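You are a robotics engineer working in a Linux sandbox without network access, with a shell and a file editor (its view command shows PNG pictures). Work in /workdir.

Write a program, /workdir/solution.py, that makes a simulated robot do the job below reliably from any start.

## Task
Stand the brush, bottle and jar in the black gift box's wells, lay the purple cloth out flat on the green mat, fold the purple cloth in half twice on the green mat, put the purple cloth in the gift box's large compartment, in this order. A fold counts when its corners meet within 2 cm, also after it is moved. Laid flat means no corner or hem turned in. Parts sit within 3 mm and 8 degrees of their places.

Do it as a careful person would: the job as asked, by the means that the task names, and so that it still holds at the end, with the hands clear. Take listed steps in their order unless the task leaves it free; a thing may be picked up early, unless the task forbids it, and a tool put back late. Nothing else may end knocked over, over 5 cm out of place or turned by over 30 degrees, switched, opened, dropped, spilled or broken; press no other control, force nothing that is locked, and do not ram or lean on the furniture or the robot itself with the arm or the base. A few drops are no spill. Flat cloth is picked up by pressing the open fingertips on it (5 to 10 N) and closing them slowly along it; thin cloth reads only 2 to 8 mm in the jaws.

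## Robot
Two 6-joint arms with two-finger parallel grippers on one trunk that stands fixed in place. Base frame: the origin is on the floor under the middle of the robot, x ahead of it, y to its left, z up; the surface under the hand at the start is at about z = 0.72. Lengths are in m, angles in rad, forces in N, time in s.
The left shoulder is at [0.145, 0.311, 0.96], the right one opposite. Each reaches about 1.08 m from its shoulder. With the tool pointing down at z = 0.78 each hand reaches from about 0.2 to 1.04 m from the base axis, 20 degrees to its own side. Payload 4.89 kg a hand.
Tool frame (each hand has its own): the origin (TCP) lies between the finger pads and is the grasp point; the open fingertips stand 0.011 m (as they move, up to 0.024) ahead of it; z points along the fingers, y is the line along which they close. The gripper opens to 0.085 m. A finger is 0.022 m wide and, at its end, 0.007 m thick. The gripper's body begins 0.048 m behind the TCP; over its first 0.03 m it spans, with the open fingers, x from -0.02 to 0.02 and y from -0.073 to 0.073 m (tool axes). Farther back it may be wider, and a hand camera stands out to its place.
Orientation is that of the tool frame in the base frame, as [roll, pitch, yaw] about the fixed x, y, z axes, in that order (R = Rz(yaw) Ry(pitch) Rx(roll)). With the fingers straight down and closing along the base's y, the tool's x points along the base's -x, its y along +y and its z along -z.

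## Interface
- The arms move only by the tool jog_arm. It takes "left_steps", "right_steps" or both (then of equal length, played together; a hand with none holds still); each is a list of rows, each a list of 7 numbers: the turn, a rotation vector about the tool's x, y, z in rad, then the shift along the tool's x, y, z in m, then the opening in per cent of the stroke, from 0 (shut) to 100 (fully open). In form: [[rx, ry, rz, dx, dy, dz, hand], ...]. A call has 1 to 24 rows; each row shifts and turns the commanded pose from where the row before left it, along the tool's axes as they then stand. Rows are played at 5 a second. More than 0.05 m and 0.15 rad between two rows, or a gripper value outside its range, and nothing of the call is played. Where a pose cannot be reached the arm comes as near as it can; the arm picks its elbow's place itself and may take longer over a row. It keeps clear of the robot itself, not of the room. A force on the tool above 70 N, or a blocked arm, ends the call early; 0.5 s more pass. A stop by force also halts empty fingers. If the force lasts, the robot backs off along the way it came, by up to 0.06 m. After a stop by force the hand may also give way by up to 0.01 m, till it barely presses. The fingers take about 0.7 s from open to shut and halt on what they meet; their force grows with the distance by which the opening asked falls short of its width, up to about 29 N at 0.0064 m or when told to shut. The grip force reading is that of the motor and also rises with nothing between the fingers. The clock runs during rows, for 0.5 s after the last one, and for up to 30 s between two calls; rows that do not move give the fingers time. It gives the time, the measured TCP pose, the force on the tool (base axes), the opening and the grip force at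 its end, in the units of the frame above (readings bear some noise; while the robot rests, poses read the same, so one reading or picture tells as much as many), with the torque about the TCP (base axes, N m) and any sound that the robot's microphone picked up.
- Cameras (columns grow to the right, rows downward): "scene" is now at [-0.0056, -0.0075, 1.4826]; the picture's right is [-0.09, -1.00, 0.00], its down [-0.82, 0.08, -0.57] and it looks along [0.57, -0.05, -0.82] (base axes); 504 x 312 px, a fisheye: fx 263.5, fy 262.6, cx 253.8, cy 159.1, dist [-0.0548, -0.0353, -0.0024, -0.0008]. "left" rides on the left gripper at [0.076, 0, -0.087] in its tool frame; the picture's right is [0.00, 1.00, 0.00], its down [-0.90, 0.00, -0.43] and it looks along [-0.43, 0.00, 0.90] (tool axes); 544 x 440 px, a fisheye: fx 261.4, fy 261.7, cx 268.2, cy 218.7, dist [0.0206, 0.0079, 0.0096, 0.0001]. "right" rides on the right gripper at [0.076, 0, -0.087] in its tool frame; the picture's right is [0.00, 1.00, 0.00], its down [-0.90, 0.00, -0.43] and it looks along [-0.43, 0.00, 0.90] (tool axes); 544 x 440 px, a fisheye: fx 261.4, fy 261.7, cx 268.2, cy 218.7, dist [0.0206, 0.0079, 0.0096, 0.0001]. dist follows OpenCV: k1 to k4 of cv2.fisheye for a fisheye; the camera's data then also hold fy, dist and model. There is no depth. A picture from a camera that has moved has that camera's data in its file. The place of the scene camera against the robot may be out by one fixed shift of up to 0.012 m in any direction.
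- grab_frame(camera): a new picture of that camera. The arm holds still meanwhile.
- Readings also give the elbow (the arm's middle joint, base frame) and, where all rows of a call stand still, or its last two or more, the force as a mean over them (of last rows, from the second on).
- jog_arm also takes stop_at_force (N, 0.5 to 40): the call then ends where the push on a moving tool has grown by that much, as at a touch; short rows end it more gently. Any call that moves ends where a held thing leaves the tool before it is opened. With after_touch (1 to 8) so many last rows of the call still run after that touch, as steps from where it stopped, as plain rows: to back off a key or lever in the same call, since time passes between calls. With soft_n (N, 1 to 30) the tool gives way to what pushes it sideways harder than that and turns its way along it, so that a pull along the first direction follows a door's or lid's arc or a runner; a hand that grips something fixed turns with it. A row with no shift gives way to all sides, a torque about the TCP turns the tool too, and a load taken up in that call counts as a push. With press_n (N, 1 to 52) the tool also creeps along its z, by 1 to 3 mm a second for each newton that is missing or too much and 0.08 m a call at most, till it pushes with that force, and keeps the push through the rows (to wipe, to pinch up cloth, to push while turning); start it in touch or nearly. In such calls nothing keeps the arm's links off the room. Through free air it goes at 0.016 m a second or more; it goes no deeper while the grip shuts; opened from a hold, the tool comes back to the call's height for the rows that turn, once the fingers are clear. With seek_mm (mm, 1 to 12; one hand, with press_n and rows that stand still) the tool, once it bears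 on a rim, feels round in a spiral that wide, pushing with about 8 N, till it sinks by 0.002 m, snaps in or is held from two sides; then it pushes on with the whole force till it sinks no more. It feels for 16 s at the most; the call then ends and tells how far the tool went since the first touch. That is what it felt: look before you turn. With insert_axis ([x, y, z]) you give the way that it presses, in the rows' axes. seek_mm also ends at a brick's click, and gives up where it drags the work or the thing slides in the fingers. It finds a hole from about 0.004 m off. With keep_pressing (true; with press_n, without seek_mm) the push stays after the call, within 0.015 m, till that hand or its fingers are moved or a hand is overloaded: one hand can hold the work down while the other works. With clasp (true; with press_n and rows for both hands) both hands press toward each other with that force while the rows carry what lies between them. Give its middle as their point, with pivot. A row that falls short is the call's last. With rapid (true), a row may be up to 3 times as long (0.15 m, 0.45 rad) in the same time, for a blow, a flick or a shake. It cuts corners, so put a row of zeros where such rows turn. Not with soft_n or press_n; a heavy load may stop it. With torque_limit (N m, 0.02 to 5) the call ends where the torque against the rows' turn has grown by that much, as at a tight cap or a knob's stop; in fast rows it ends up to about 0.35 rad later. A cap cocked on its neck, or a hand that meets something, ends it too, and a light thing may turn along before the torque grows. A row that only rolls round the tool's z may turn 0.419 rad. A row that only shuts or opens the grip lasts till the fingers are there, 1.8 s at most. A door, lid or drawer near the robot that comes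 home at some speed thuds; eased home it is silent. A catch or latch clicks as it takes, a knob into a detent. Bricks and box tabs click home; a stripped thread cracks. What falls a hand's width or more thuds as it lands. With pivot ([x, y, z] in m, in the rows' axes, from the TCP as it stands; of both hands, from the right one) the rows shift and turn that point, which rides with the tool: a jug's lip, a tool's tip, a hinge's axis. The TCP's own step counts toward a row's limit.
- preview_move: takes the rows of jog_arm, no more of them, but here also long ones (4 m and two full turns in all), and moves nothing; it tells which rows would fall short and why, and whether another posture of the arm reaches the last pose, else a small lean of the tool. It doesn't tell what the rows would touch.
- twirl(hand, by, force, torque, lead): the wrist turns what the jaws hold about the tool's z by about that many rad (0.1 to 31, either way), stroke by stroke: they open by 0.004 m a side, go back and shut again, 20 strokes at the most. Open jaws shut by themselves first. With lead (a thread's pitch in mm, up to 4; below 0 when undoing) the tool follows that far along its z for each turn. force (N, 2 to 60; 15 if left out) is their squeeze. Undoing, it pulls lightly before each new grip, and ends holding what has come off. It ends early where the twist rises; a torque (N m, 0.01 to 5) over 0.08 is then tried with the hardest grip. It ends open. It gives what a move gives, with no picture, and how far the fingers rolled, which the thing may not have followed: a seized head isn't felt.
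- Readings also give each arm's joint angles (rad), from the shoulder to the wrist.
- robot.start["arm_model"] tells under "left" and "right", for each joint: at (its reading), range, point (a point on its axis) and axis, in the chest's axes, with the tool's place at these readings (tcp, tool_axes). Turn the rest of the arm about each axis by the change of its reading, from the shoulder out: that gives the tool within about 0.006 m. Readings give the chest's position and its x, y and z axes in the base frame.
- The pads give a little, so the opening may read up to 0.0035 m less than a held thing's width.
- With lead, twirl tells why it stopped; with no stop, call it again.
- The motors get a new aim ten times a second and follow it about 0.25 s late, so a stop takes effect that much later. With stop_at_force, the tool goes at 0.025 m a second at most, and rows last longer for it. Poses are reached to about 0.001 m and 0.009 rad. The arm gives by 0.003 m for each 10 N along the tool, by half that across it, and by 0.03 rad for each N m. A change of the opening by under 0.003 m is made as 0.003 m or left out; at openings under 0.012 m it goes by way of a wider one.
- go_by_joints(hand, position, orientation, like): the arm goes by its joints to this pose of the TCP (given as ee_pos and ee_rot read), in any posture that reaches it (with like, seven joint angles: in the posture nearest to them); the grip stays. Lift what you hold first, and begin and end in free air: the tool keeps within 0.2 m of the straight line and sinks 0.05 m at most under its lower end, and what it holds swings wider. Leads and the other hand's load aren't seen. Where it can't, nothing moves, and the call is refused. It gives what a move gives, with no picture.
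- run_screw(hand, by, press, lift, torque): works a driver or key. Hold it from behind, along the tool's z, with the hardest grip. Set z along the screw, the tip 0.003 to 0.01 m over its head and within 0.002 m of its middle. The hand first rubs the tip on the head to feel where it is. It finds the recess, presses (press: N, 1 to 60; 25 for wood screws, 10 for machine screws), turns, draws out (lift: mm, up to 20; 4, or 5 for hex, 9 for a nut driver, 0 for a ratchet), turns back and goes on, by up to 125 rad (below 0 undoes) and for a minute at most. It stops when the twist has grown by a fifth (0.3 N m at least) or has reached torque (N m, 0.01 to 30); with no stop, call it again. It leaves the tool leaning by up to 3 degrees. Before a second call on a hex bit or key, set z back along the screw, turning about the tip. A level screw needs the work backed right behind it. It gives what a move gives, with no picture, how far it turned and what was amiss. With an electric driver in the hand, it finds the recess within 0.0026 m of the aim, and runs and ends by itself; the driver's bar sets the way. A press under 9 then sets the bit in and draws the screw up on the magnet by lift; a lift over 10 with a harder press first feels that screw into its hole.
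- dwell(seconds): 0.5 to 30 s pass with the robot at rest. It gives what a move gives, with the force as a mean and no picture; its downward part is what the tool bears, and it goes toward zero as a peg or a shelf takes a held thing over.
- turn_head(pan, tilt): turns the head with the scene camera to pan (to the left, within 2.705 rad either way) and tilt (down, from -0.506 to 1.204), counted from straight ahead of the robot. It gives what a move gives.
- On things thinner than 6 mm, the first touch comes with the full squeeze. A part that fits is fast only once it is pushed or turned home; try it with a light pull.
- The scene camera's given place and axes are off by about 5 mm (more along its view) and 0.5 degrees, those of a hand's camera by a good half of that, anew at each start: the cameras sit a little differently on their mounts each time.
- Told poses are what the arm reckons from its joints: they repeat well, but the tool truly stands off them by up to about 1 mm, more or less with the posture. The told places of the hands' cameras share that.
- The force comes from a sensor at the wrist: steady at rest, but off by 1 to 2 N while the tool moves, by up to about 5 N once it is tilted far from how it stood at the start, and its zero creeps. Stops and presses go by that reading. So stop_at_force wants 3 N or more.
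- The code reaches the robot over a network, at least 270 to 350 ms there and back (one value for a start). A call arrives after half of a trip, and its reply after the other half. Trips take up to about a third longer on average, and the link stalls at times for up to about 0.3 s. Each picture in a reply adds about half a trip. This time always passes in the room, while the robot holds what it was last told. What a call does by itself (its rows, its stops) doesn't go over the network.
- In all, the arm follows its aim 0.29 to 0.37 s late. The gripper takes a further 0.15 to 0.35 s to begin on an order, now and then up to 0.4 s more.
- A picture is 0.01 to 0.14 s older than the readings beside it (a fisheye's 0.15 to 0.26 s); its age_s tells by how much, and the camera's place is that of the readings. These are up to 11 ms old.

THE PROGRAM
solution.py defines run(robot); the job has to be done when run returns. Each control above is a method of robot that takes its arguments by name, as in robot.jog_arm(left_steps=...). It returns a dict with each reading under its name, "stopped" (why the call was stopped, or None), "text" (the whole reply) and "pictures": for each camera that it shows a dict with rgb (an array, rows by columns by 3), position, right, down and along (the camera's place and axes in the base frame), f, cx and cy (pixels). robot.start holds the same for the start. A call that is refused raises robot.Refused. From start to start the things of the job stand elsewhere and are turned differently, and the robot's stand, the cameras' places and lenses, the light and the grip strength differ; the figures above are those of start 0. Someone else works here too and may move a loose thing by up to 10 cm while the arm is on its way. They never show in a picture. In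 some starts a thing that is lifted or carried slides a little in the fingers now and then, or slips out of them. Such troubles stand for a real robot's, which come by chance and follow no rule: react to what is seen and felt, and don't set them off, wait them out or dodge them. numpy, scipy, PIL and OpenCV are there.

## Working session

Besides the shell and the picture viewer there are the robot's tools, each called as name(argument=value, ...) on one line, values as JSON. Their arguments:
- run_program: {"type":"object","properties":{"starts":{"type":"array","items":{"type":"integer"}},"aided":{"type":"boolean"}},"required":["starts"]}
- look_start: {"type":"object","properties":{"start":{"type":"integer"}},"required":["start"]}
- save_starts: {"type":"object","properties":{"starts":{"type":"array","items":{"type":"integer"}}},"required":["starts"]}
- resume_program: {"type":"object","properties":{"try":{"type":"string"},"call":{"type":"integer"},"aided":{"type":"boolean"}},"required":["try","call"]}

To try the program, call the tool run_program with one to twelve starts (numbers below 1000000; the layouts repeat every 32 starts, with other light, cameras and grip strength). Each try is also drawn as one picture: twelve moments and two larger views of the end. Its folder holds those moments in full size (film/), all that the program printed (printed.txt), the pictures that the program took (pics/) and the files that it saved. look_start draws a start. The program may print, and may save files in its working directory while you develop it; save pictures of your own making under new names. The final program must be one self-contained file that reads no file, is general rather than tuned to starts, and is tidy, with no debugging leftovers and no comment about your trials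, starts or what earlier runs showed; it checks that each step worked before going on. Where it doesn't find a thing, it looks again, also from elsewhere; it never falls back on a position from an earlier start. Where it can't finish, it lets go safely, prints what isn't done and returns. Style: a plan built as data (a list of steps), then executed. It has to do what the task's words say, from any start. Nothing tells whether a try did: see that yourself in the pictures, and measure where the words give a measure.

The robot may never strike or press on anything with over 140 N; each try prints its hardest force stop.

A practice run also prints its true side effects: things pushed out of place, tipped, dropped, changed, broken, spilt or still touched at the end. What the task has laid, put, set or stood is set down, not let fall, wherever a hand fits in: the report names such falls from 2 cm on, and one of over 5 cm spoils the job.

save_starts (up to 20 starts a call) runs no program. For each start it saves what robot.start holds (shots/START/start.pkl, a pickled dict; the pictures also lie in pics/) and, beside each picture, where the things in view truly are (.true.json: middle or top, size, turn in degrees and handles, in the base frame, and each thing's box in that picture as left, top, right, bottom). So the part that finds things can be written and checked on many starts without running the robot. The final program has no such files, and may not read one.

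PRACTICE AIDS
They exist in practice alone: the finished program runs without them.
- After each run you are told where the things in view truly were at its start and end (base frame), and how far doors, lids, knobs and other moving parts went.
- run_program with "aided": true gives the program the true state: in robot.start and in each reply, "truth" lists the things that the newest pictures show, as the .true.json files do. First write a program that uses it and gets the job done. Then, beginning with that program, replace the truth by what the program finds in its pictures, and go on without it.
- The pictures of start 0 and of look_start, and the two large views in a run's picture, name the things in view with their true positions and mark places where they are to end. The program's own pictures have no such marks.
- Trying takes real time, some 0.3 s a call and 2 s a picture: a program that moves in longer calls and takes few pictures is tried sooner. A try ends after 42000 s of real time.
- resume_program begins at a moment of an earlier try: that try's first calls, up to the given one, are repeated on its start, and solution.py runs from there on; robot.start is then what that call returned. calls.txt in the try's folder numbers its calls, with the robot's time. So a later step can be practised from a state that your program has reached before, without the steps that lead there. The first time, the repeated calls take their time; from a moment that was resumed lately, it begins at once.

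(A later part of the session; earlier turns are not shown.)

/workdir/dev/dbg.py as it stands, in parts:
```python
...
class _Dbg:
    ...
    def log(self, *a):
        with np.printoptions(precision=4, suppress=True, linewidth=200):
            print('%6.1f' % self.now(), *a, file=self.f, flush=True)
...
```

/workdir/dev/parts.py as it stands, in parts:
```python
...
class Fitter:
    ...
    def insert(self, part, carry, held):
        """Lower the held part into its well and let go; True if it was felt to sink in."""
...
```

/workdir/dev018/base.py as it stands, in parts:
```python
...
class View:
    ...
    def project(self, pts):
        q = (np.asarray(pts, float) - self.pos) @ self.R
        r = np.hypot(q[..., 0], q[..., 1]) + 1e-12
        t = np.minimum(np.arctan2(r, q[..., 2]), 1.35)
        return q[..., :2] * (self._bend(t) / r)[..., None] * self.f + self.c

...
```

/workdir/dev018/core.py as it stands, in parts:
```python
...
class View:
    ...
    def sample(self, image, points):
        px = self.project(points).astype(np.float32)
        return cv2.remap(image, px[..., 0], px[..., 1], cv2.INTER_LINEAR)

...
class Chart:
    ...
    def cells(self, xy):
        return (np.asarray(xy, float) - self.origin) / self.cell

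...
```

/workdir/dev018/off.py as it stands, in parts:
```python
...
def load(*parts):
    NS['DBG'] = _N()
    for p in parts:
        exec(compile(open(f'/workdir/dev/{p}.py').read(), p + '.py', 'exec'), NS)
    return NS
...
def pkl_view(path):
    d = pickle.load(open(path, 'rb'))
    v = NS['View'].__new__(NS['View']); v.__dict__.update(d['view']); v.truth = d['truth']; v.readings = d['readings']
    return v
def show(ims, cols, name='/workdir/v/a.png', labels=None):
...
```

```bash
cd /workdir; cat > t/apex.py <<'E'
import sys; sys.path.insert(0,'/workdir/dev')
from off import *
import ast,re
N=load('core','things','sheet')
ims=[];labs=[]
for r in ('018','019'):
  for d in sorted(glob.glob(f'/workdir/runs/{r}_*'),key=lambda r:int(re.findall(r'start(\d+)',r)[0])):
    ev=[l for l in open(d+'/log.txt') if len(l.split())>4 and l.split()[1] in('heap','kite','hem','rough') and ' open ' in l]
    for l,nx in zip(ev,ev[1:]):
        k=l.split()
        if k[1]!='hem': continue
        v=pkl_view(d+'/d/v%03d.pkl'%int(k[3])); t=v.truth['purple cloth']; c=np.array(t['own_corners'])
        i=int(np.argmin([np.linalg.norm(c[0]-c[2]),np.linalg.norm(c[1]-c[3])])); dg=np.linalg.norm(c[i]-c[i+2])
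        if not 0.03<dg<0.1: continue
        ch=N['Chart']((c[i]+c[i+2])[:2]/2,0.09,0.0006,0.723); im=v.sample(v.rgb,ch.points).astype(float)
        g=im.mean(2); m=np.median(g[(im[...,2]>im[...,1]*1.3)]); im=np.clip((im*110/m-60)*2.2,0,255).astype(np.uint8).copy()
        for j in (i,i+2): cv2.circle(im,tuple(int(x) for x in ch.cells(c[j][:2])),4,(255,255,0),1)
        ims.append(im); labs.append('%s:%s %d z%d/%d -> %s%s'%(r,d.split('start')[1],dg*1000,(c[i][2]-.72)*1000,(c[i+2][2]-.72)*1000,nx.split()[1],nx.split()[5]))
show(ims,6,labels=labs)
E
python t/apex.py
```

```text
(1500, 1800, 3)
```

View /workdir/v/a.png

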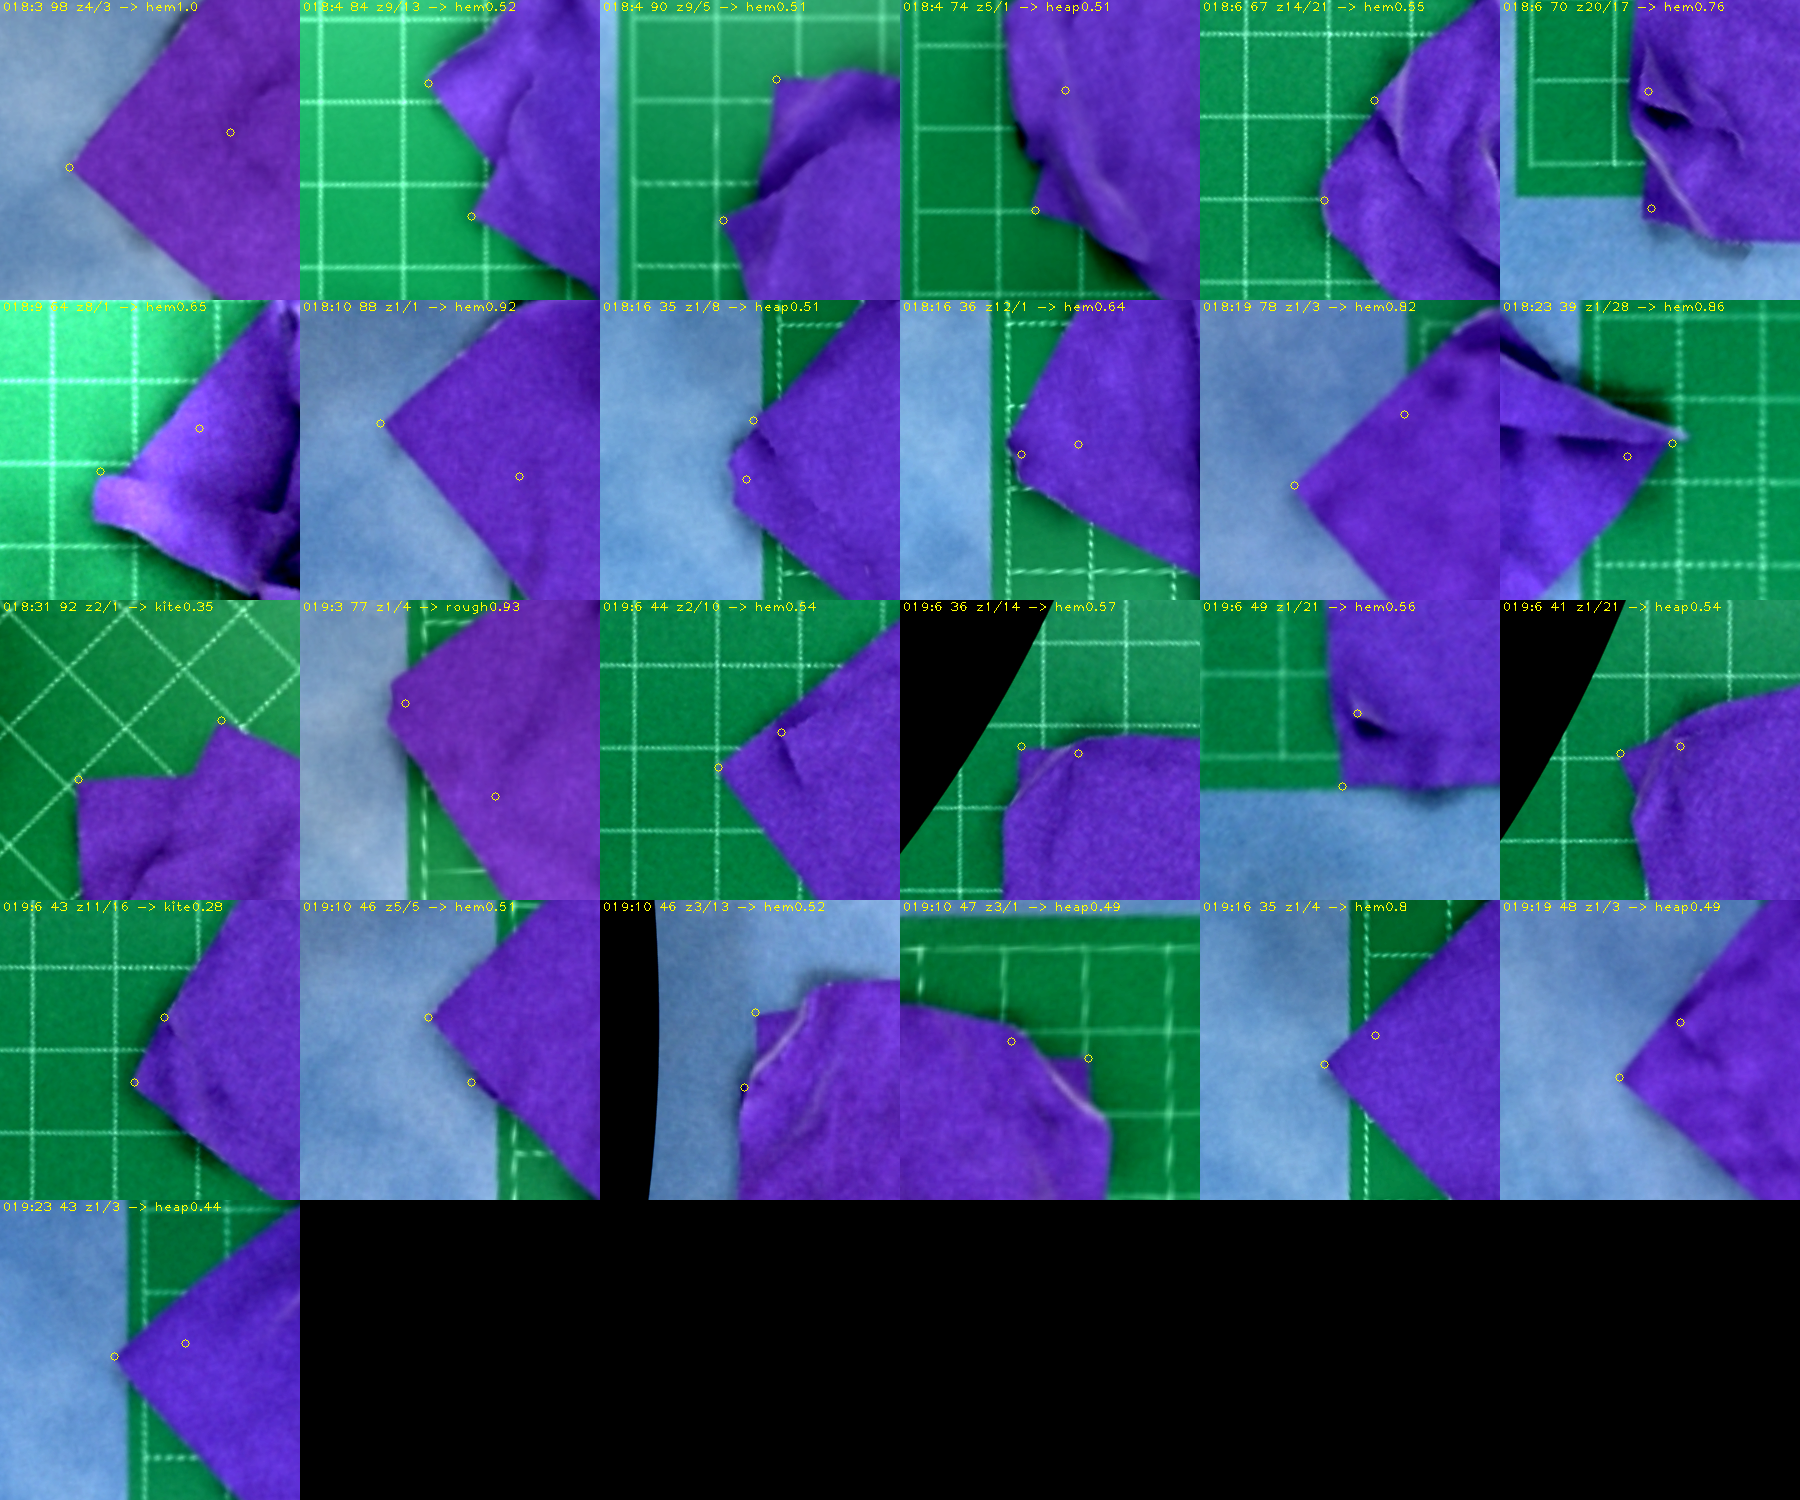

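```bash
cd /workdir; for s in 9 20 31 3 23 4; do grep -E "closeup|fold1 v|fold2 v|stowed v|pinched3|hanging3|carried3" runs/019_start$s/log.txt | awk '{printf "%s %s %s %s %s %s %s %s| ", $2,$3,$4,$5,$6,$7,$8,""}' | sed -E 's/\[[^|]*//g'; echo; done
```

```text
fold1 v 55 open 0.52 top 13 | fold2 v 67 open 0.27 top 19 | closeup fold2 v 69    | pinched3 v 74 | hanging3 v 75 | carried3 v 76 | stowed v 78 open 0.24 top 41 | closeup stowed v 80    | 
fold1 v 51 open 0.51 top 14 | fold2 v 77 open 0.29 top 24 | closeup fold2 v 79    | pinched3 v 84 | hanging3 v 85 | carried3 v 86 | stowed v 88 open 0.26 top 44 | closeup stowed v 90    | pinched3 v 92 | hanging3 v 93 | carried3 v 94 | stowed v 96 open 0.25 top 51 | closeup stowed v 98    | 
fold1 v 48 open 0.51 top 12 | fold2 v 60 open 0.28 top 33 | closeup fold2 v 62    | pinched3 v 67 | hanging3 v 68 | carried3 v 69 | stowed v 71 open 0.27 top 40 | closeup stowed v 73    | pinched3 v 75 | hanging3 v 76 | carried3 v 77 | stowed v 79 open 0.26 top 45 | closeup stowed v 81    | 
fold1 v 52 open 0.5 top 17 | fold2 v 85 open 0.27 top 28 | closeup fold2 v 87    | pinched3 v 92 | hanging3 v 93 | carried3 v 94 | stowed v 96 open 0.25 top 63 | closeup stowed v 98    | 
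fold1 v 57 open 0.5 top 12 | 
fold1 v 50 open 0.51 top 13 | fold2 v 83 open 0.3 top 23 | closeup fold2 v 85    | pinched3 v 90 | hanging3 v 91 | carried3 v 92 | stowed v 94 open 0.19 top 72 | closeup stowed v 96    | 
```

```bash
cd /workdir; cat > t/w3.py <<'E'
import sys; sys.path.insert(0,'/workdir/dev')
from off import *
N=load('core','things','sheet')
ims=[];labs=[]
for a in sys.argv[2:]:
    r,s,n=a.split(':'); v=pkl_view(f'/workdir/runs/{r}_start{s}/d/v{int(n):03d}.pkl'); im=v.rgb.astype(float)
    m=N['purpleness'](v)>0; ys,xs=np.nonzero(m); cx,cy=(int(np.median(xs)),int(np.median(ys))) if len(xs) else (272,220)
    h=int(sys.argv[1]); cx=min(max(cx,h),544-h); cy=min(max(cy,h),440-h); g=120/max(np.median(im[m].mean(1)),20) if len(xs) else 1
    k=490/(2*h); im=np.clip((im*g-25)*1.3,0,255).astype(np.uint8)[cy-h:cy+h,cx-h:cx+h]; im=cv2.resize(im,(490,490),interpolation=cv2.INTER_CUBIC)
    t=v.truth.get('purple cloth')
    if t:
        for i,c in enumerate(t['own_corners']):
            p=(v.project(np.array(c))-(cx-h,cy-h))*k; cv2.circle(im,tuple(int(x) for x in p),2,[(255,255,0),(255,0,0),(0,255,0),(0,255,255)][i],-1)
    ims.append(im);labs.append(a)
show(ims,4,labels=labs)
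E
python t/w3.py 150 019:9:68 019:9:69 019:9:74 019:9:75 019:9:76 019:9:79 019:9:80 019:20:84 019:20:86 019:20:89 019:31:61 019:31:62
```

```text
(1470, 1960, 3)
```

View /workdir/v/a.png

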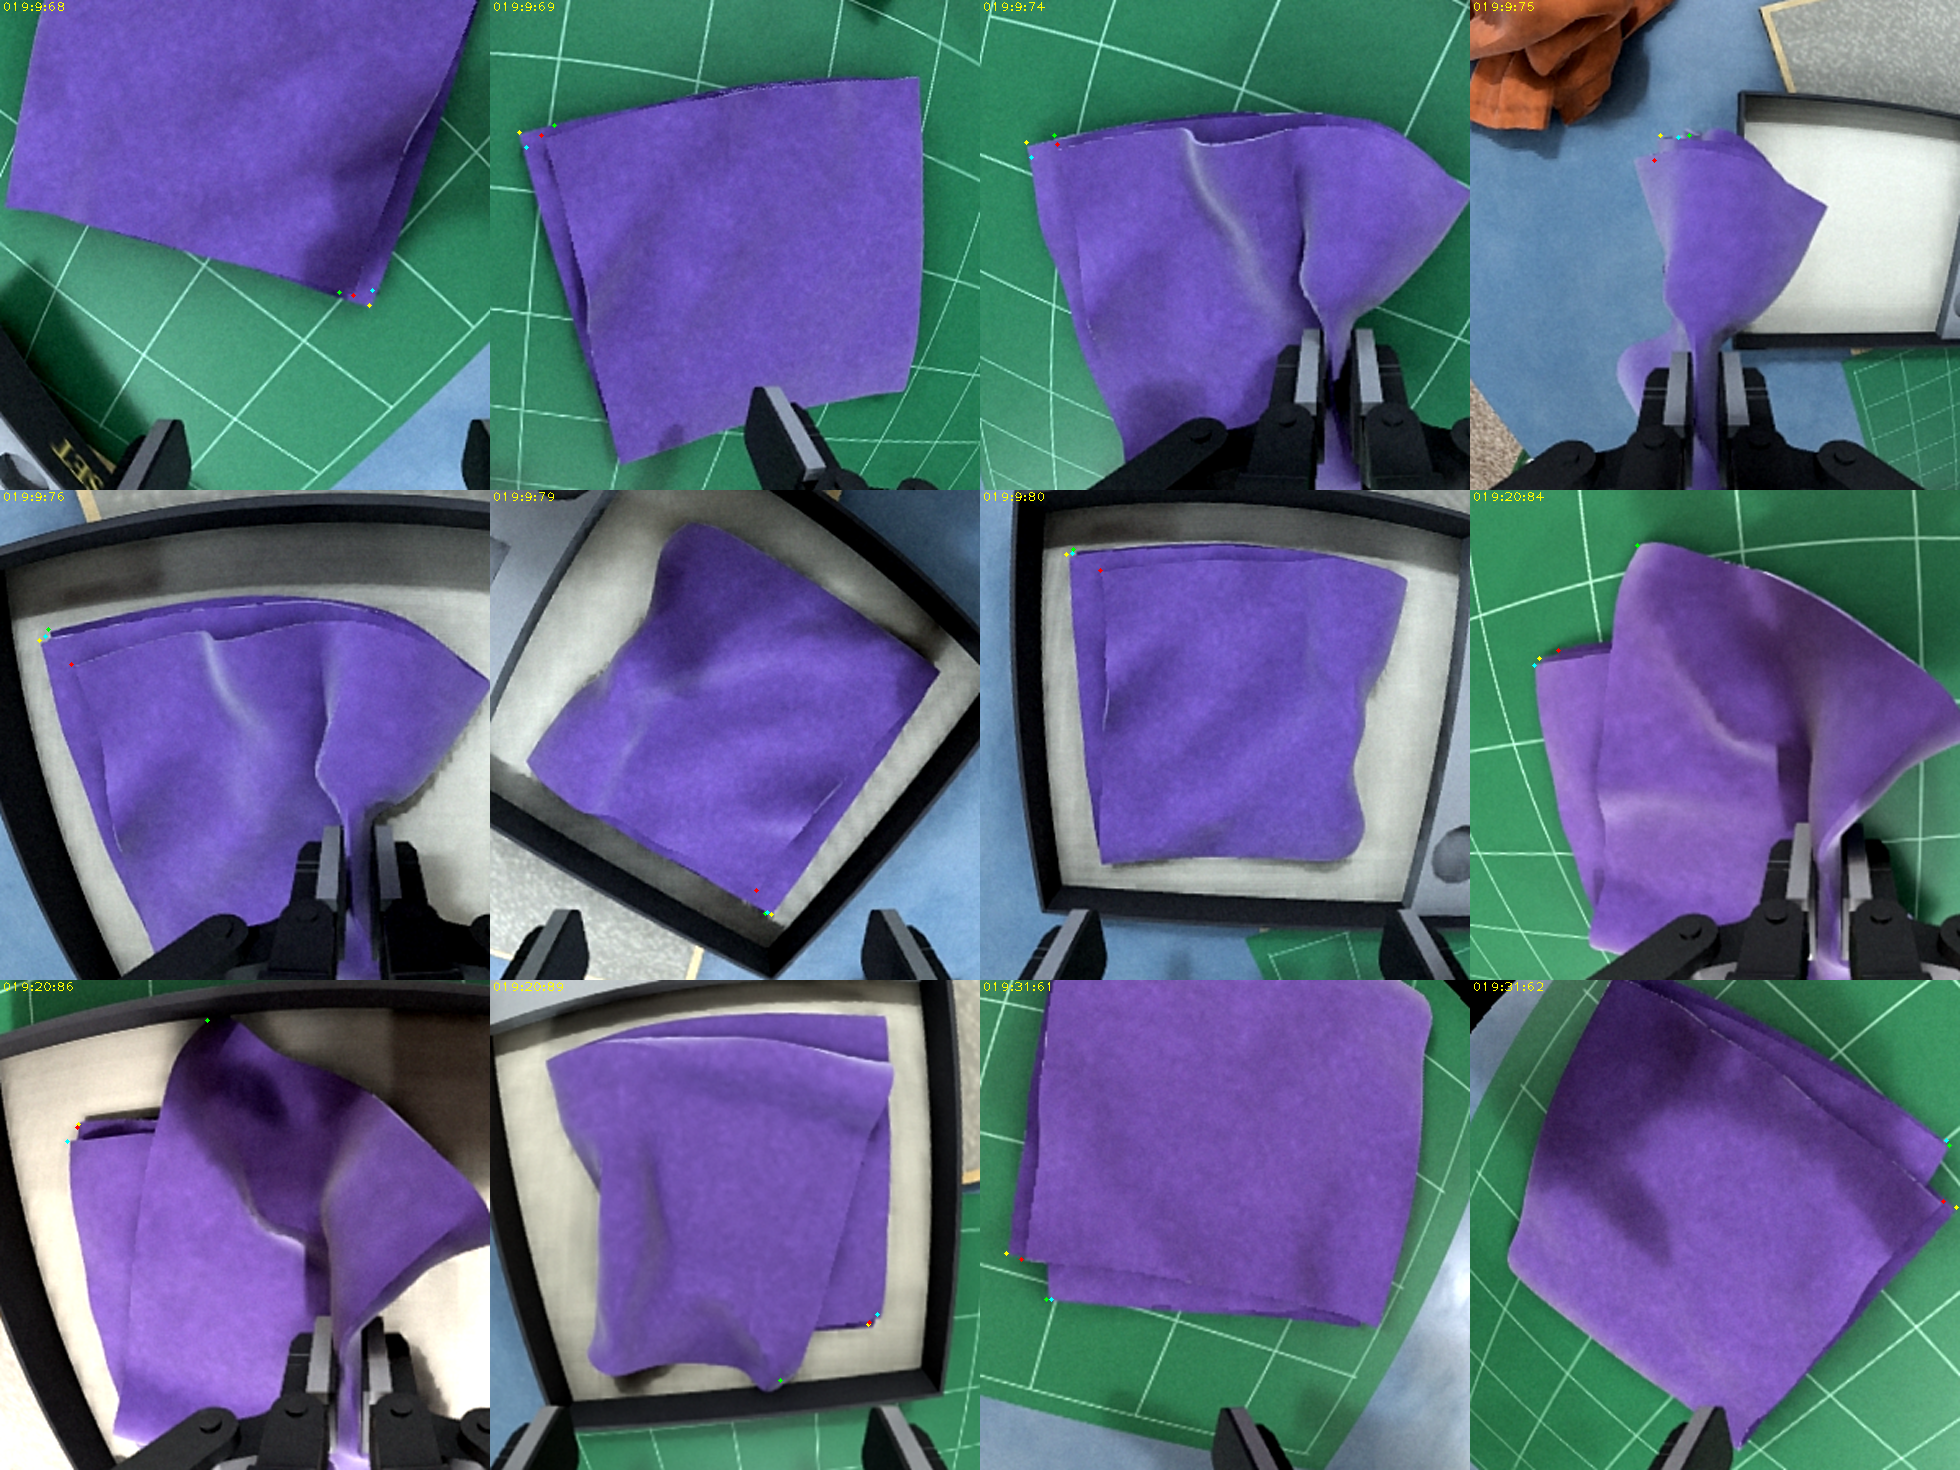

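```bash
cd /workdir && wc -l dev/*.py && cat dev/mk.sh && cat dev/sheet.py
```

```text
    12 dev/aid.py
   238 dev/arms.py
   141 dev/base.py
   260 dev/cloth.py
   199 dev/core.py
   101 dev/dbg.py
    30 dev/e1.py
    34 dev/e10.py
    43 dev/e11.py
    47 dev/e12.py
    16 dev/e13.py
    47 dev/e14.py
    23 dev/e2.py
    51 dev/e3.py
   123 dev/e4.py
   118 dev/e5.py
   275 dev/e6.py
    37 dev/e7.py
    16 dev/e8.py
    23 dev/e9.py
   186 dev/fold.py
    19 dev/grid.py
    16 dev/mont.py
    33 dev/off.py
   207 dev/old13_cloth.py
    99 dev/old13_fold.py
   180 dev/old13_pinch.py
   308 dev/old_cloth.py
   257 dev/old_core.py
   154 dev/old_pinch.py
    78 dev/old_sheet.py
   236 dev/parts.py
   239 dev/pinch.py
   218 dev/room.py
   112 dev/sheet.py
  1743 dev/sol_013.py
   251 dev/things.py
  6170 total
#!/bin/sh
cd /workdir && cat dev/core.py dev/dbg.py dev/things.py dev/sheet.py dev/arms.py dev/room.py dev/parts.py dev/pinch.py dev/cloth.py dev/fold.py dev/$1.py > solution.py && python -m pyflakes solution.py 2>/dev/null | head; python -c "import ast;ast.parse(open('/workdir/solution.py').read())"

# ---------------------------------------------------------------- seeing the cloth

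SIDE = 0.287                 # the cloth's edge

Tip = namedtuple("Tip", "place angle inward")


def purpleness(view):
    red, blue, _ = view.tints()
    return np.minimum(red + blue - 0.36, 2 * np.minimum(red + 0.03, blue - 0.15))


class Outline:
    """The cloth's outline from above, anticlockwise in even steps."""

    STEP = 0.002

    def __init__(self, points, cut_off):
        closed = np.vstack([points, points[:1]])
        run = np.append(0, np.cumsum(np.linalg.norm(np.diff(closed, axis=0), axis=1)))
        self.points = np.stack([np.interp(np.arange(0, run[-1], self.STEP), run, column) for column in closed.T], 1)
        shape = (self.points * 1000).astype(np.float32)
        if cv2.contourArea(shape, oriented=True) < 0:
            self.points = self.points[::-1]
        moments = cv2.moments(shape)
        self.share = moments["m00"] * 1e-6 / SIDE ** 2
        self.centre = np.array([moments["m10"], moments["m01"]]) / moments["m00"] / 1000
        self.cut_off = cut_off
        self.corners = self._fitted_corners()
        self.sides = np.linalg.norm(np.roll(self.corners, -1, 0) - self.corners, axis=1)
        self.middle = self.corners.mean(0)
        self.outward = np.array([unit(corner - self.middle) for corner in self.corners])
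        self.points_out = self.points[(self.points @ self.outward.T).argmax(0)]
        self.gaps = ((self.corners - self.points_out) * self.outward).sum(1)

    def _fitted_corners(self):
        """Where straight lines through the middle parts of the four sides meet."""
        rough, lines = rectangle_round(self.points), []
        for start, end in zip(rough, np.roll(rough, -1, 0)):
            way, span = unit(end - start), length(end - start)
            along, inward = (self.points - start) @ way, (self.points - start) @ leftward(way)
            on_side = (np.abs(along / span - 0.5) < 0.36) & (inward < 0.03)
            if on_side.sum() < 12:
                return rough
            slope, offset = np.polyfit(along[on_side], inward[on_side], 1)
            normal = leftward(way) - np.clip(slope, -0.3, 0.3) * way
            lines.append((normal, normal @ start + offset))
        return np.array([np.linalg.solve([a[0], b[0]], [a[1], b[1]]) for a, b in zip(lines[-1:] + lines, lines)])

    def halving(self, way):
        """The middles of the two sides that `way` crosses, the second further that way."""
        middles = (self.corners + np.roll(self.corners, 1, 0)) / 2
        index = np.argmax([unit(each - self.middle) @ way for each in middles])
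        return middles[index - 2], middles[index]

    def flaw(self):
        """By how much the outline falls short of the open cloth's: at a corner, along a hem or by being askew."""
        hems = np.linalg.norm(self.points_out - np.roll(self.points_out, 1, 0), axis=1)
        diagonals = np.linalg.norm(self.corners[:2] - self.corners[2:], axis=1)
        return max(self.gaps.max(), SIDE - 0.003 - hems.min(), np.ptp(diagonals) / 2 - 0.005)

    def beside(self, tip, toward, distance):
        """The edge so far from a tip toward another place, and the way along it."""
        index = np.linalg.norm(self.points - tip, axis=1).argmin()
        steps = np.array([distance - 0.02, distance, distance + 0.02]) / self.STEP
        before, edge, after = min((self.points[(index + (side * steps).astype(int)) % len(self.points)] for side in (1, -1)),
                                  key=lambda points: length(points[2] - toward))
        return edge, unit(after - before)

    def depth(self, points):
        """How far inside the outline each point lies."""
        shape = (self.points * 1000).astype(np.float32)
        return np.array([cv2.pointPolygonTest(shape, tuple(point * 1000), True) for point in points]) / 1000

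    def tips(self, bluntest=2.4, span=0.024):
        """The places where the outline comes to a point."""
        steps = int(span / self.STEP)
        ahead, behind = (np.arctan2(*(np.roll(self.points, shift, 0) - self.points).T[::-1]) for shift in (-steps, steps))
        angles = (behind - ahead) % (2 * np.pi)
        sharpest = ndimage.minimum_filter1d(angles, 3 * steps // 2, mode="wrap")
        return [Tip(self.points[i], angles[i], heading(ahead[i] + angles[i] / 2))
                for i in np.flatnonzero((angles == sharpest) & (angles < max(bluntest, angles.min() + 0.01)))]

    def hems(self):
        """Pairs of tips that may be the two ends of one hem, each with how much speaks against that."""
        found = []
        for first, second in itertools.permutations(self.tips(2.5), 2):
            way, span = unit(second.place - first.place), length(second.place - first.place)
            if not 0.72 * SIDE < span < 1.08 * SIDE or leftward(way) @ (self.centre - first.place) < 0:
                continue
            bulge = np.abs(self.depth(np.linspace(first.place, second.place, 12))).max()
            inward = [unit(leftward(way) + way), unit(leftward(way) - way)]
            skew = sum(abs(wrap(bearing(tip.inward) - bearing(ideal))) + 0.5 * abs(tip.angle - 1.65)
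                       for tip, ideal in zip((first, second), inward))
            ends = [Tip(tip.place, tip.angle, unit(tip.inward + ideal)) for tip, ideal in zip((first, second), inward)]
            found.append((skew + 25 * bulge + 30 * max(0.0, 0.96 * SIDE - span), ends))
        return found


def cloth_outline(views, near, half=0.4, cell=0.0015, z=TABLE + 0.002):
    """The outline that all the views agree on, or None where they show no cloth."""
    chart = Chart(near, half, cell, z)
    score = np.min([np.where(view.shows(chart.points), view.sample(purpleness(view), chart.points), np.inf) for view in views], 0)
    unseen = np.isinf(score)
    mask = ndimage.binary_opening(ndimage.binary_closing((score > 0) & ~unseen, iterations=2))
    for points, area in chart.patches(mask)[:1]:
        if area > 0.003:
            columns, rows = chart.cells(points).round().astype(int).T
            cut_off = ndimage.binary_dilation(unseen, iterations=3, border_value=1)[rows, columns].any()
            return Outline(ndimage.gaussian_filter1d(points, 1.0, axis=0, mode="wrap"), bool(cut_off))
    return None
```

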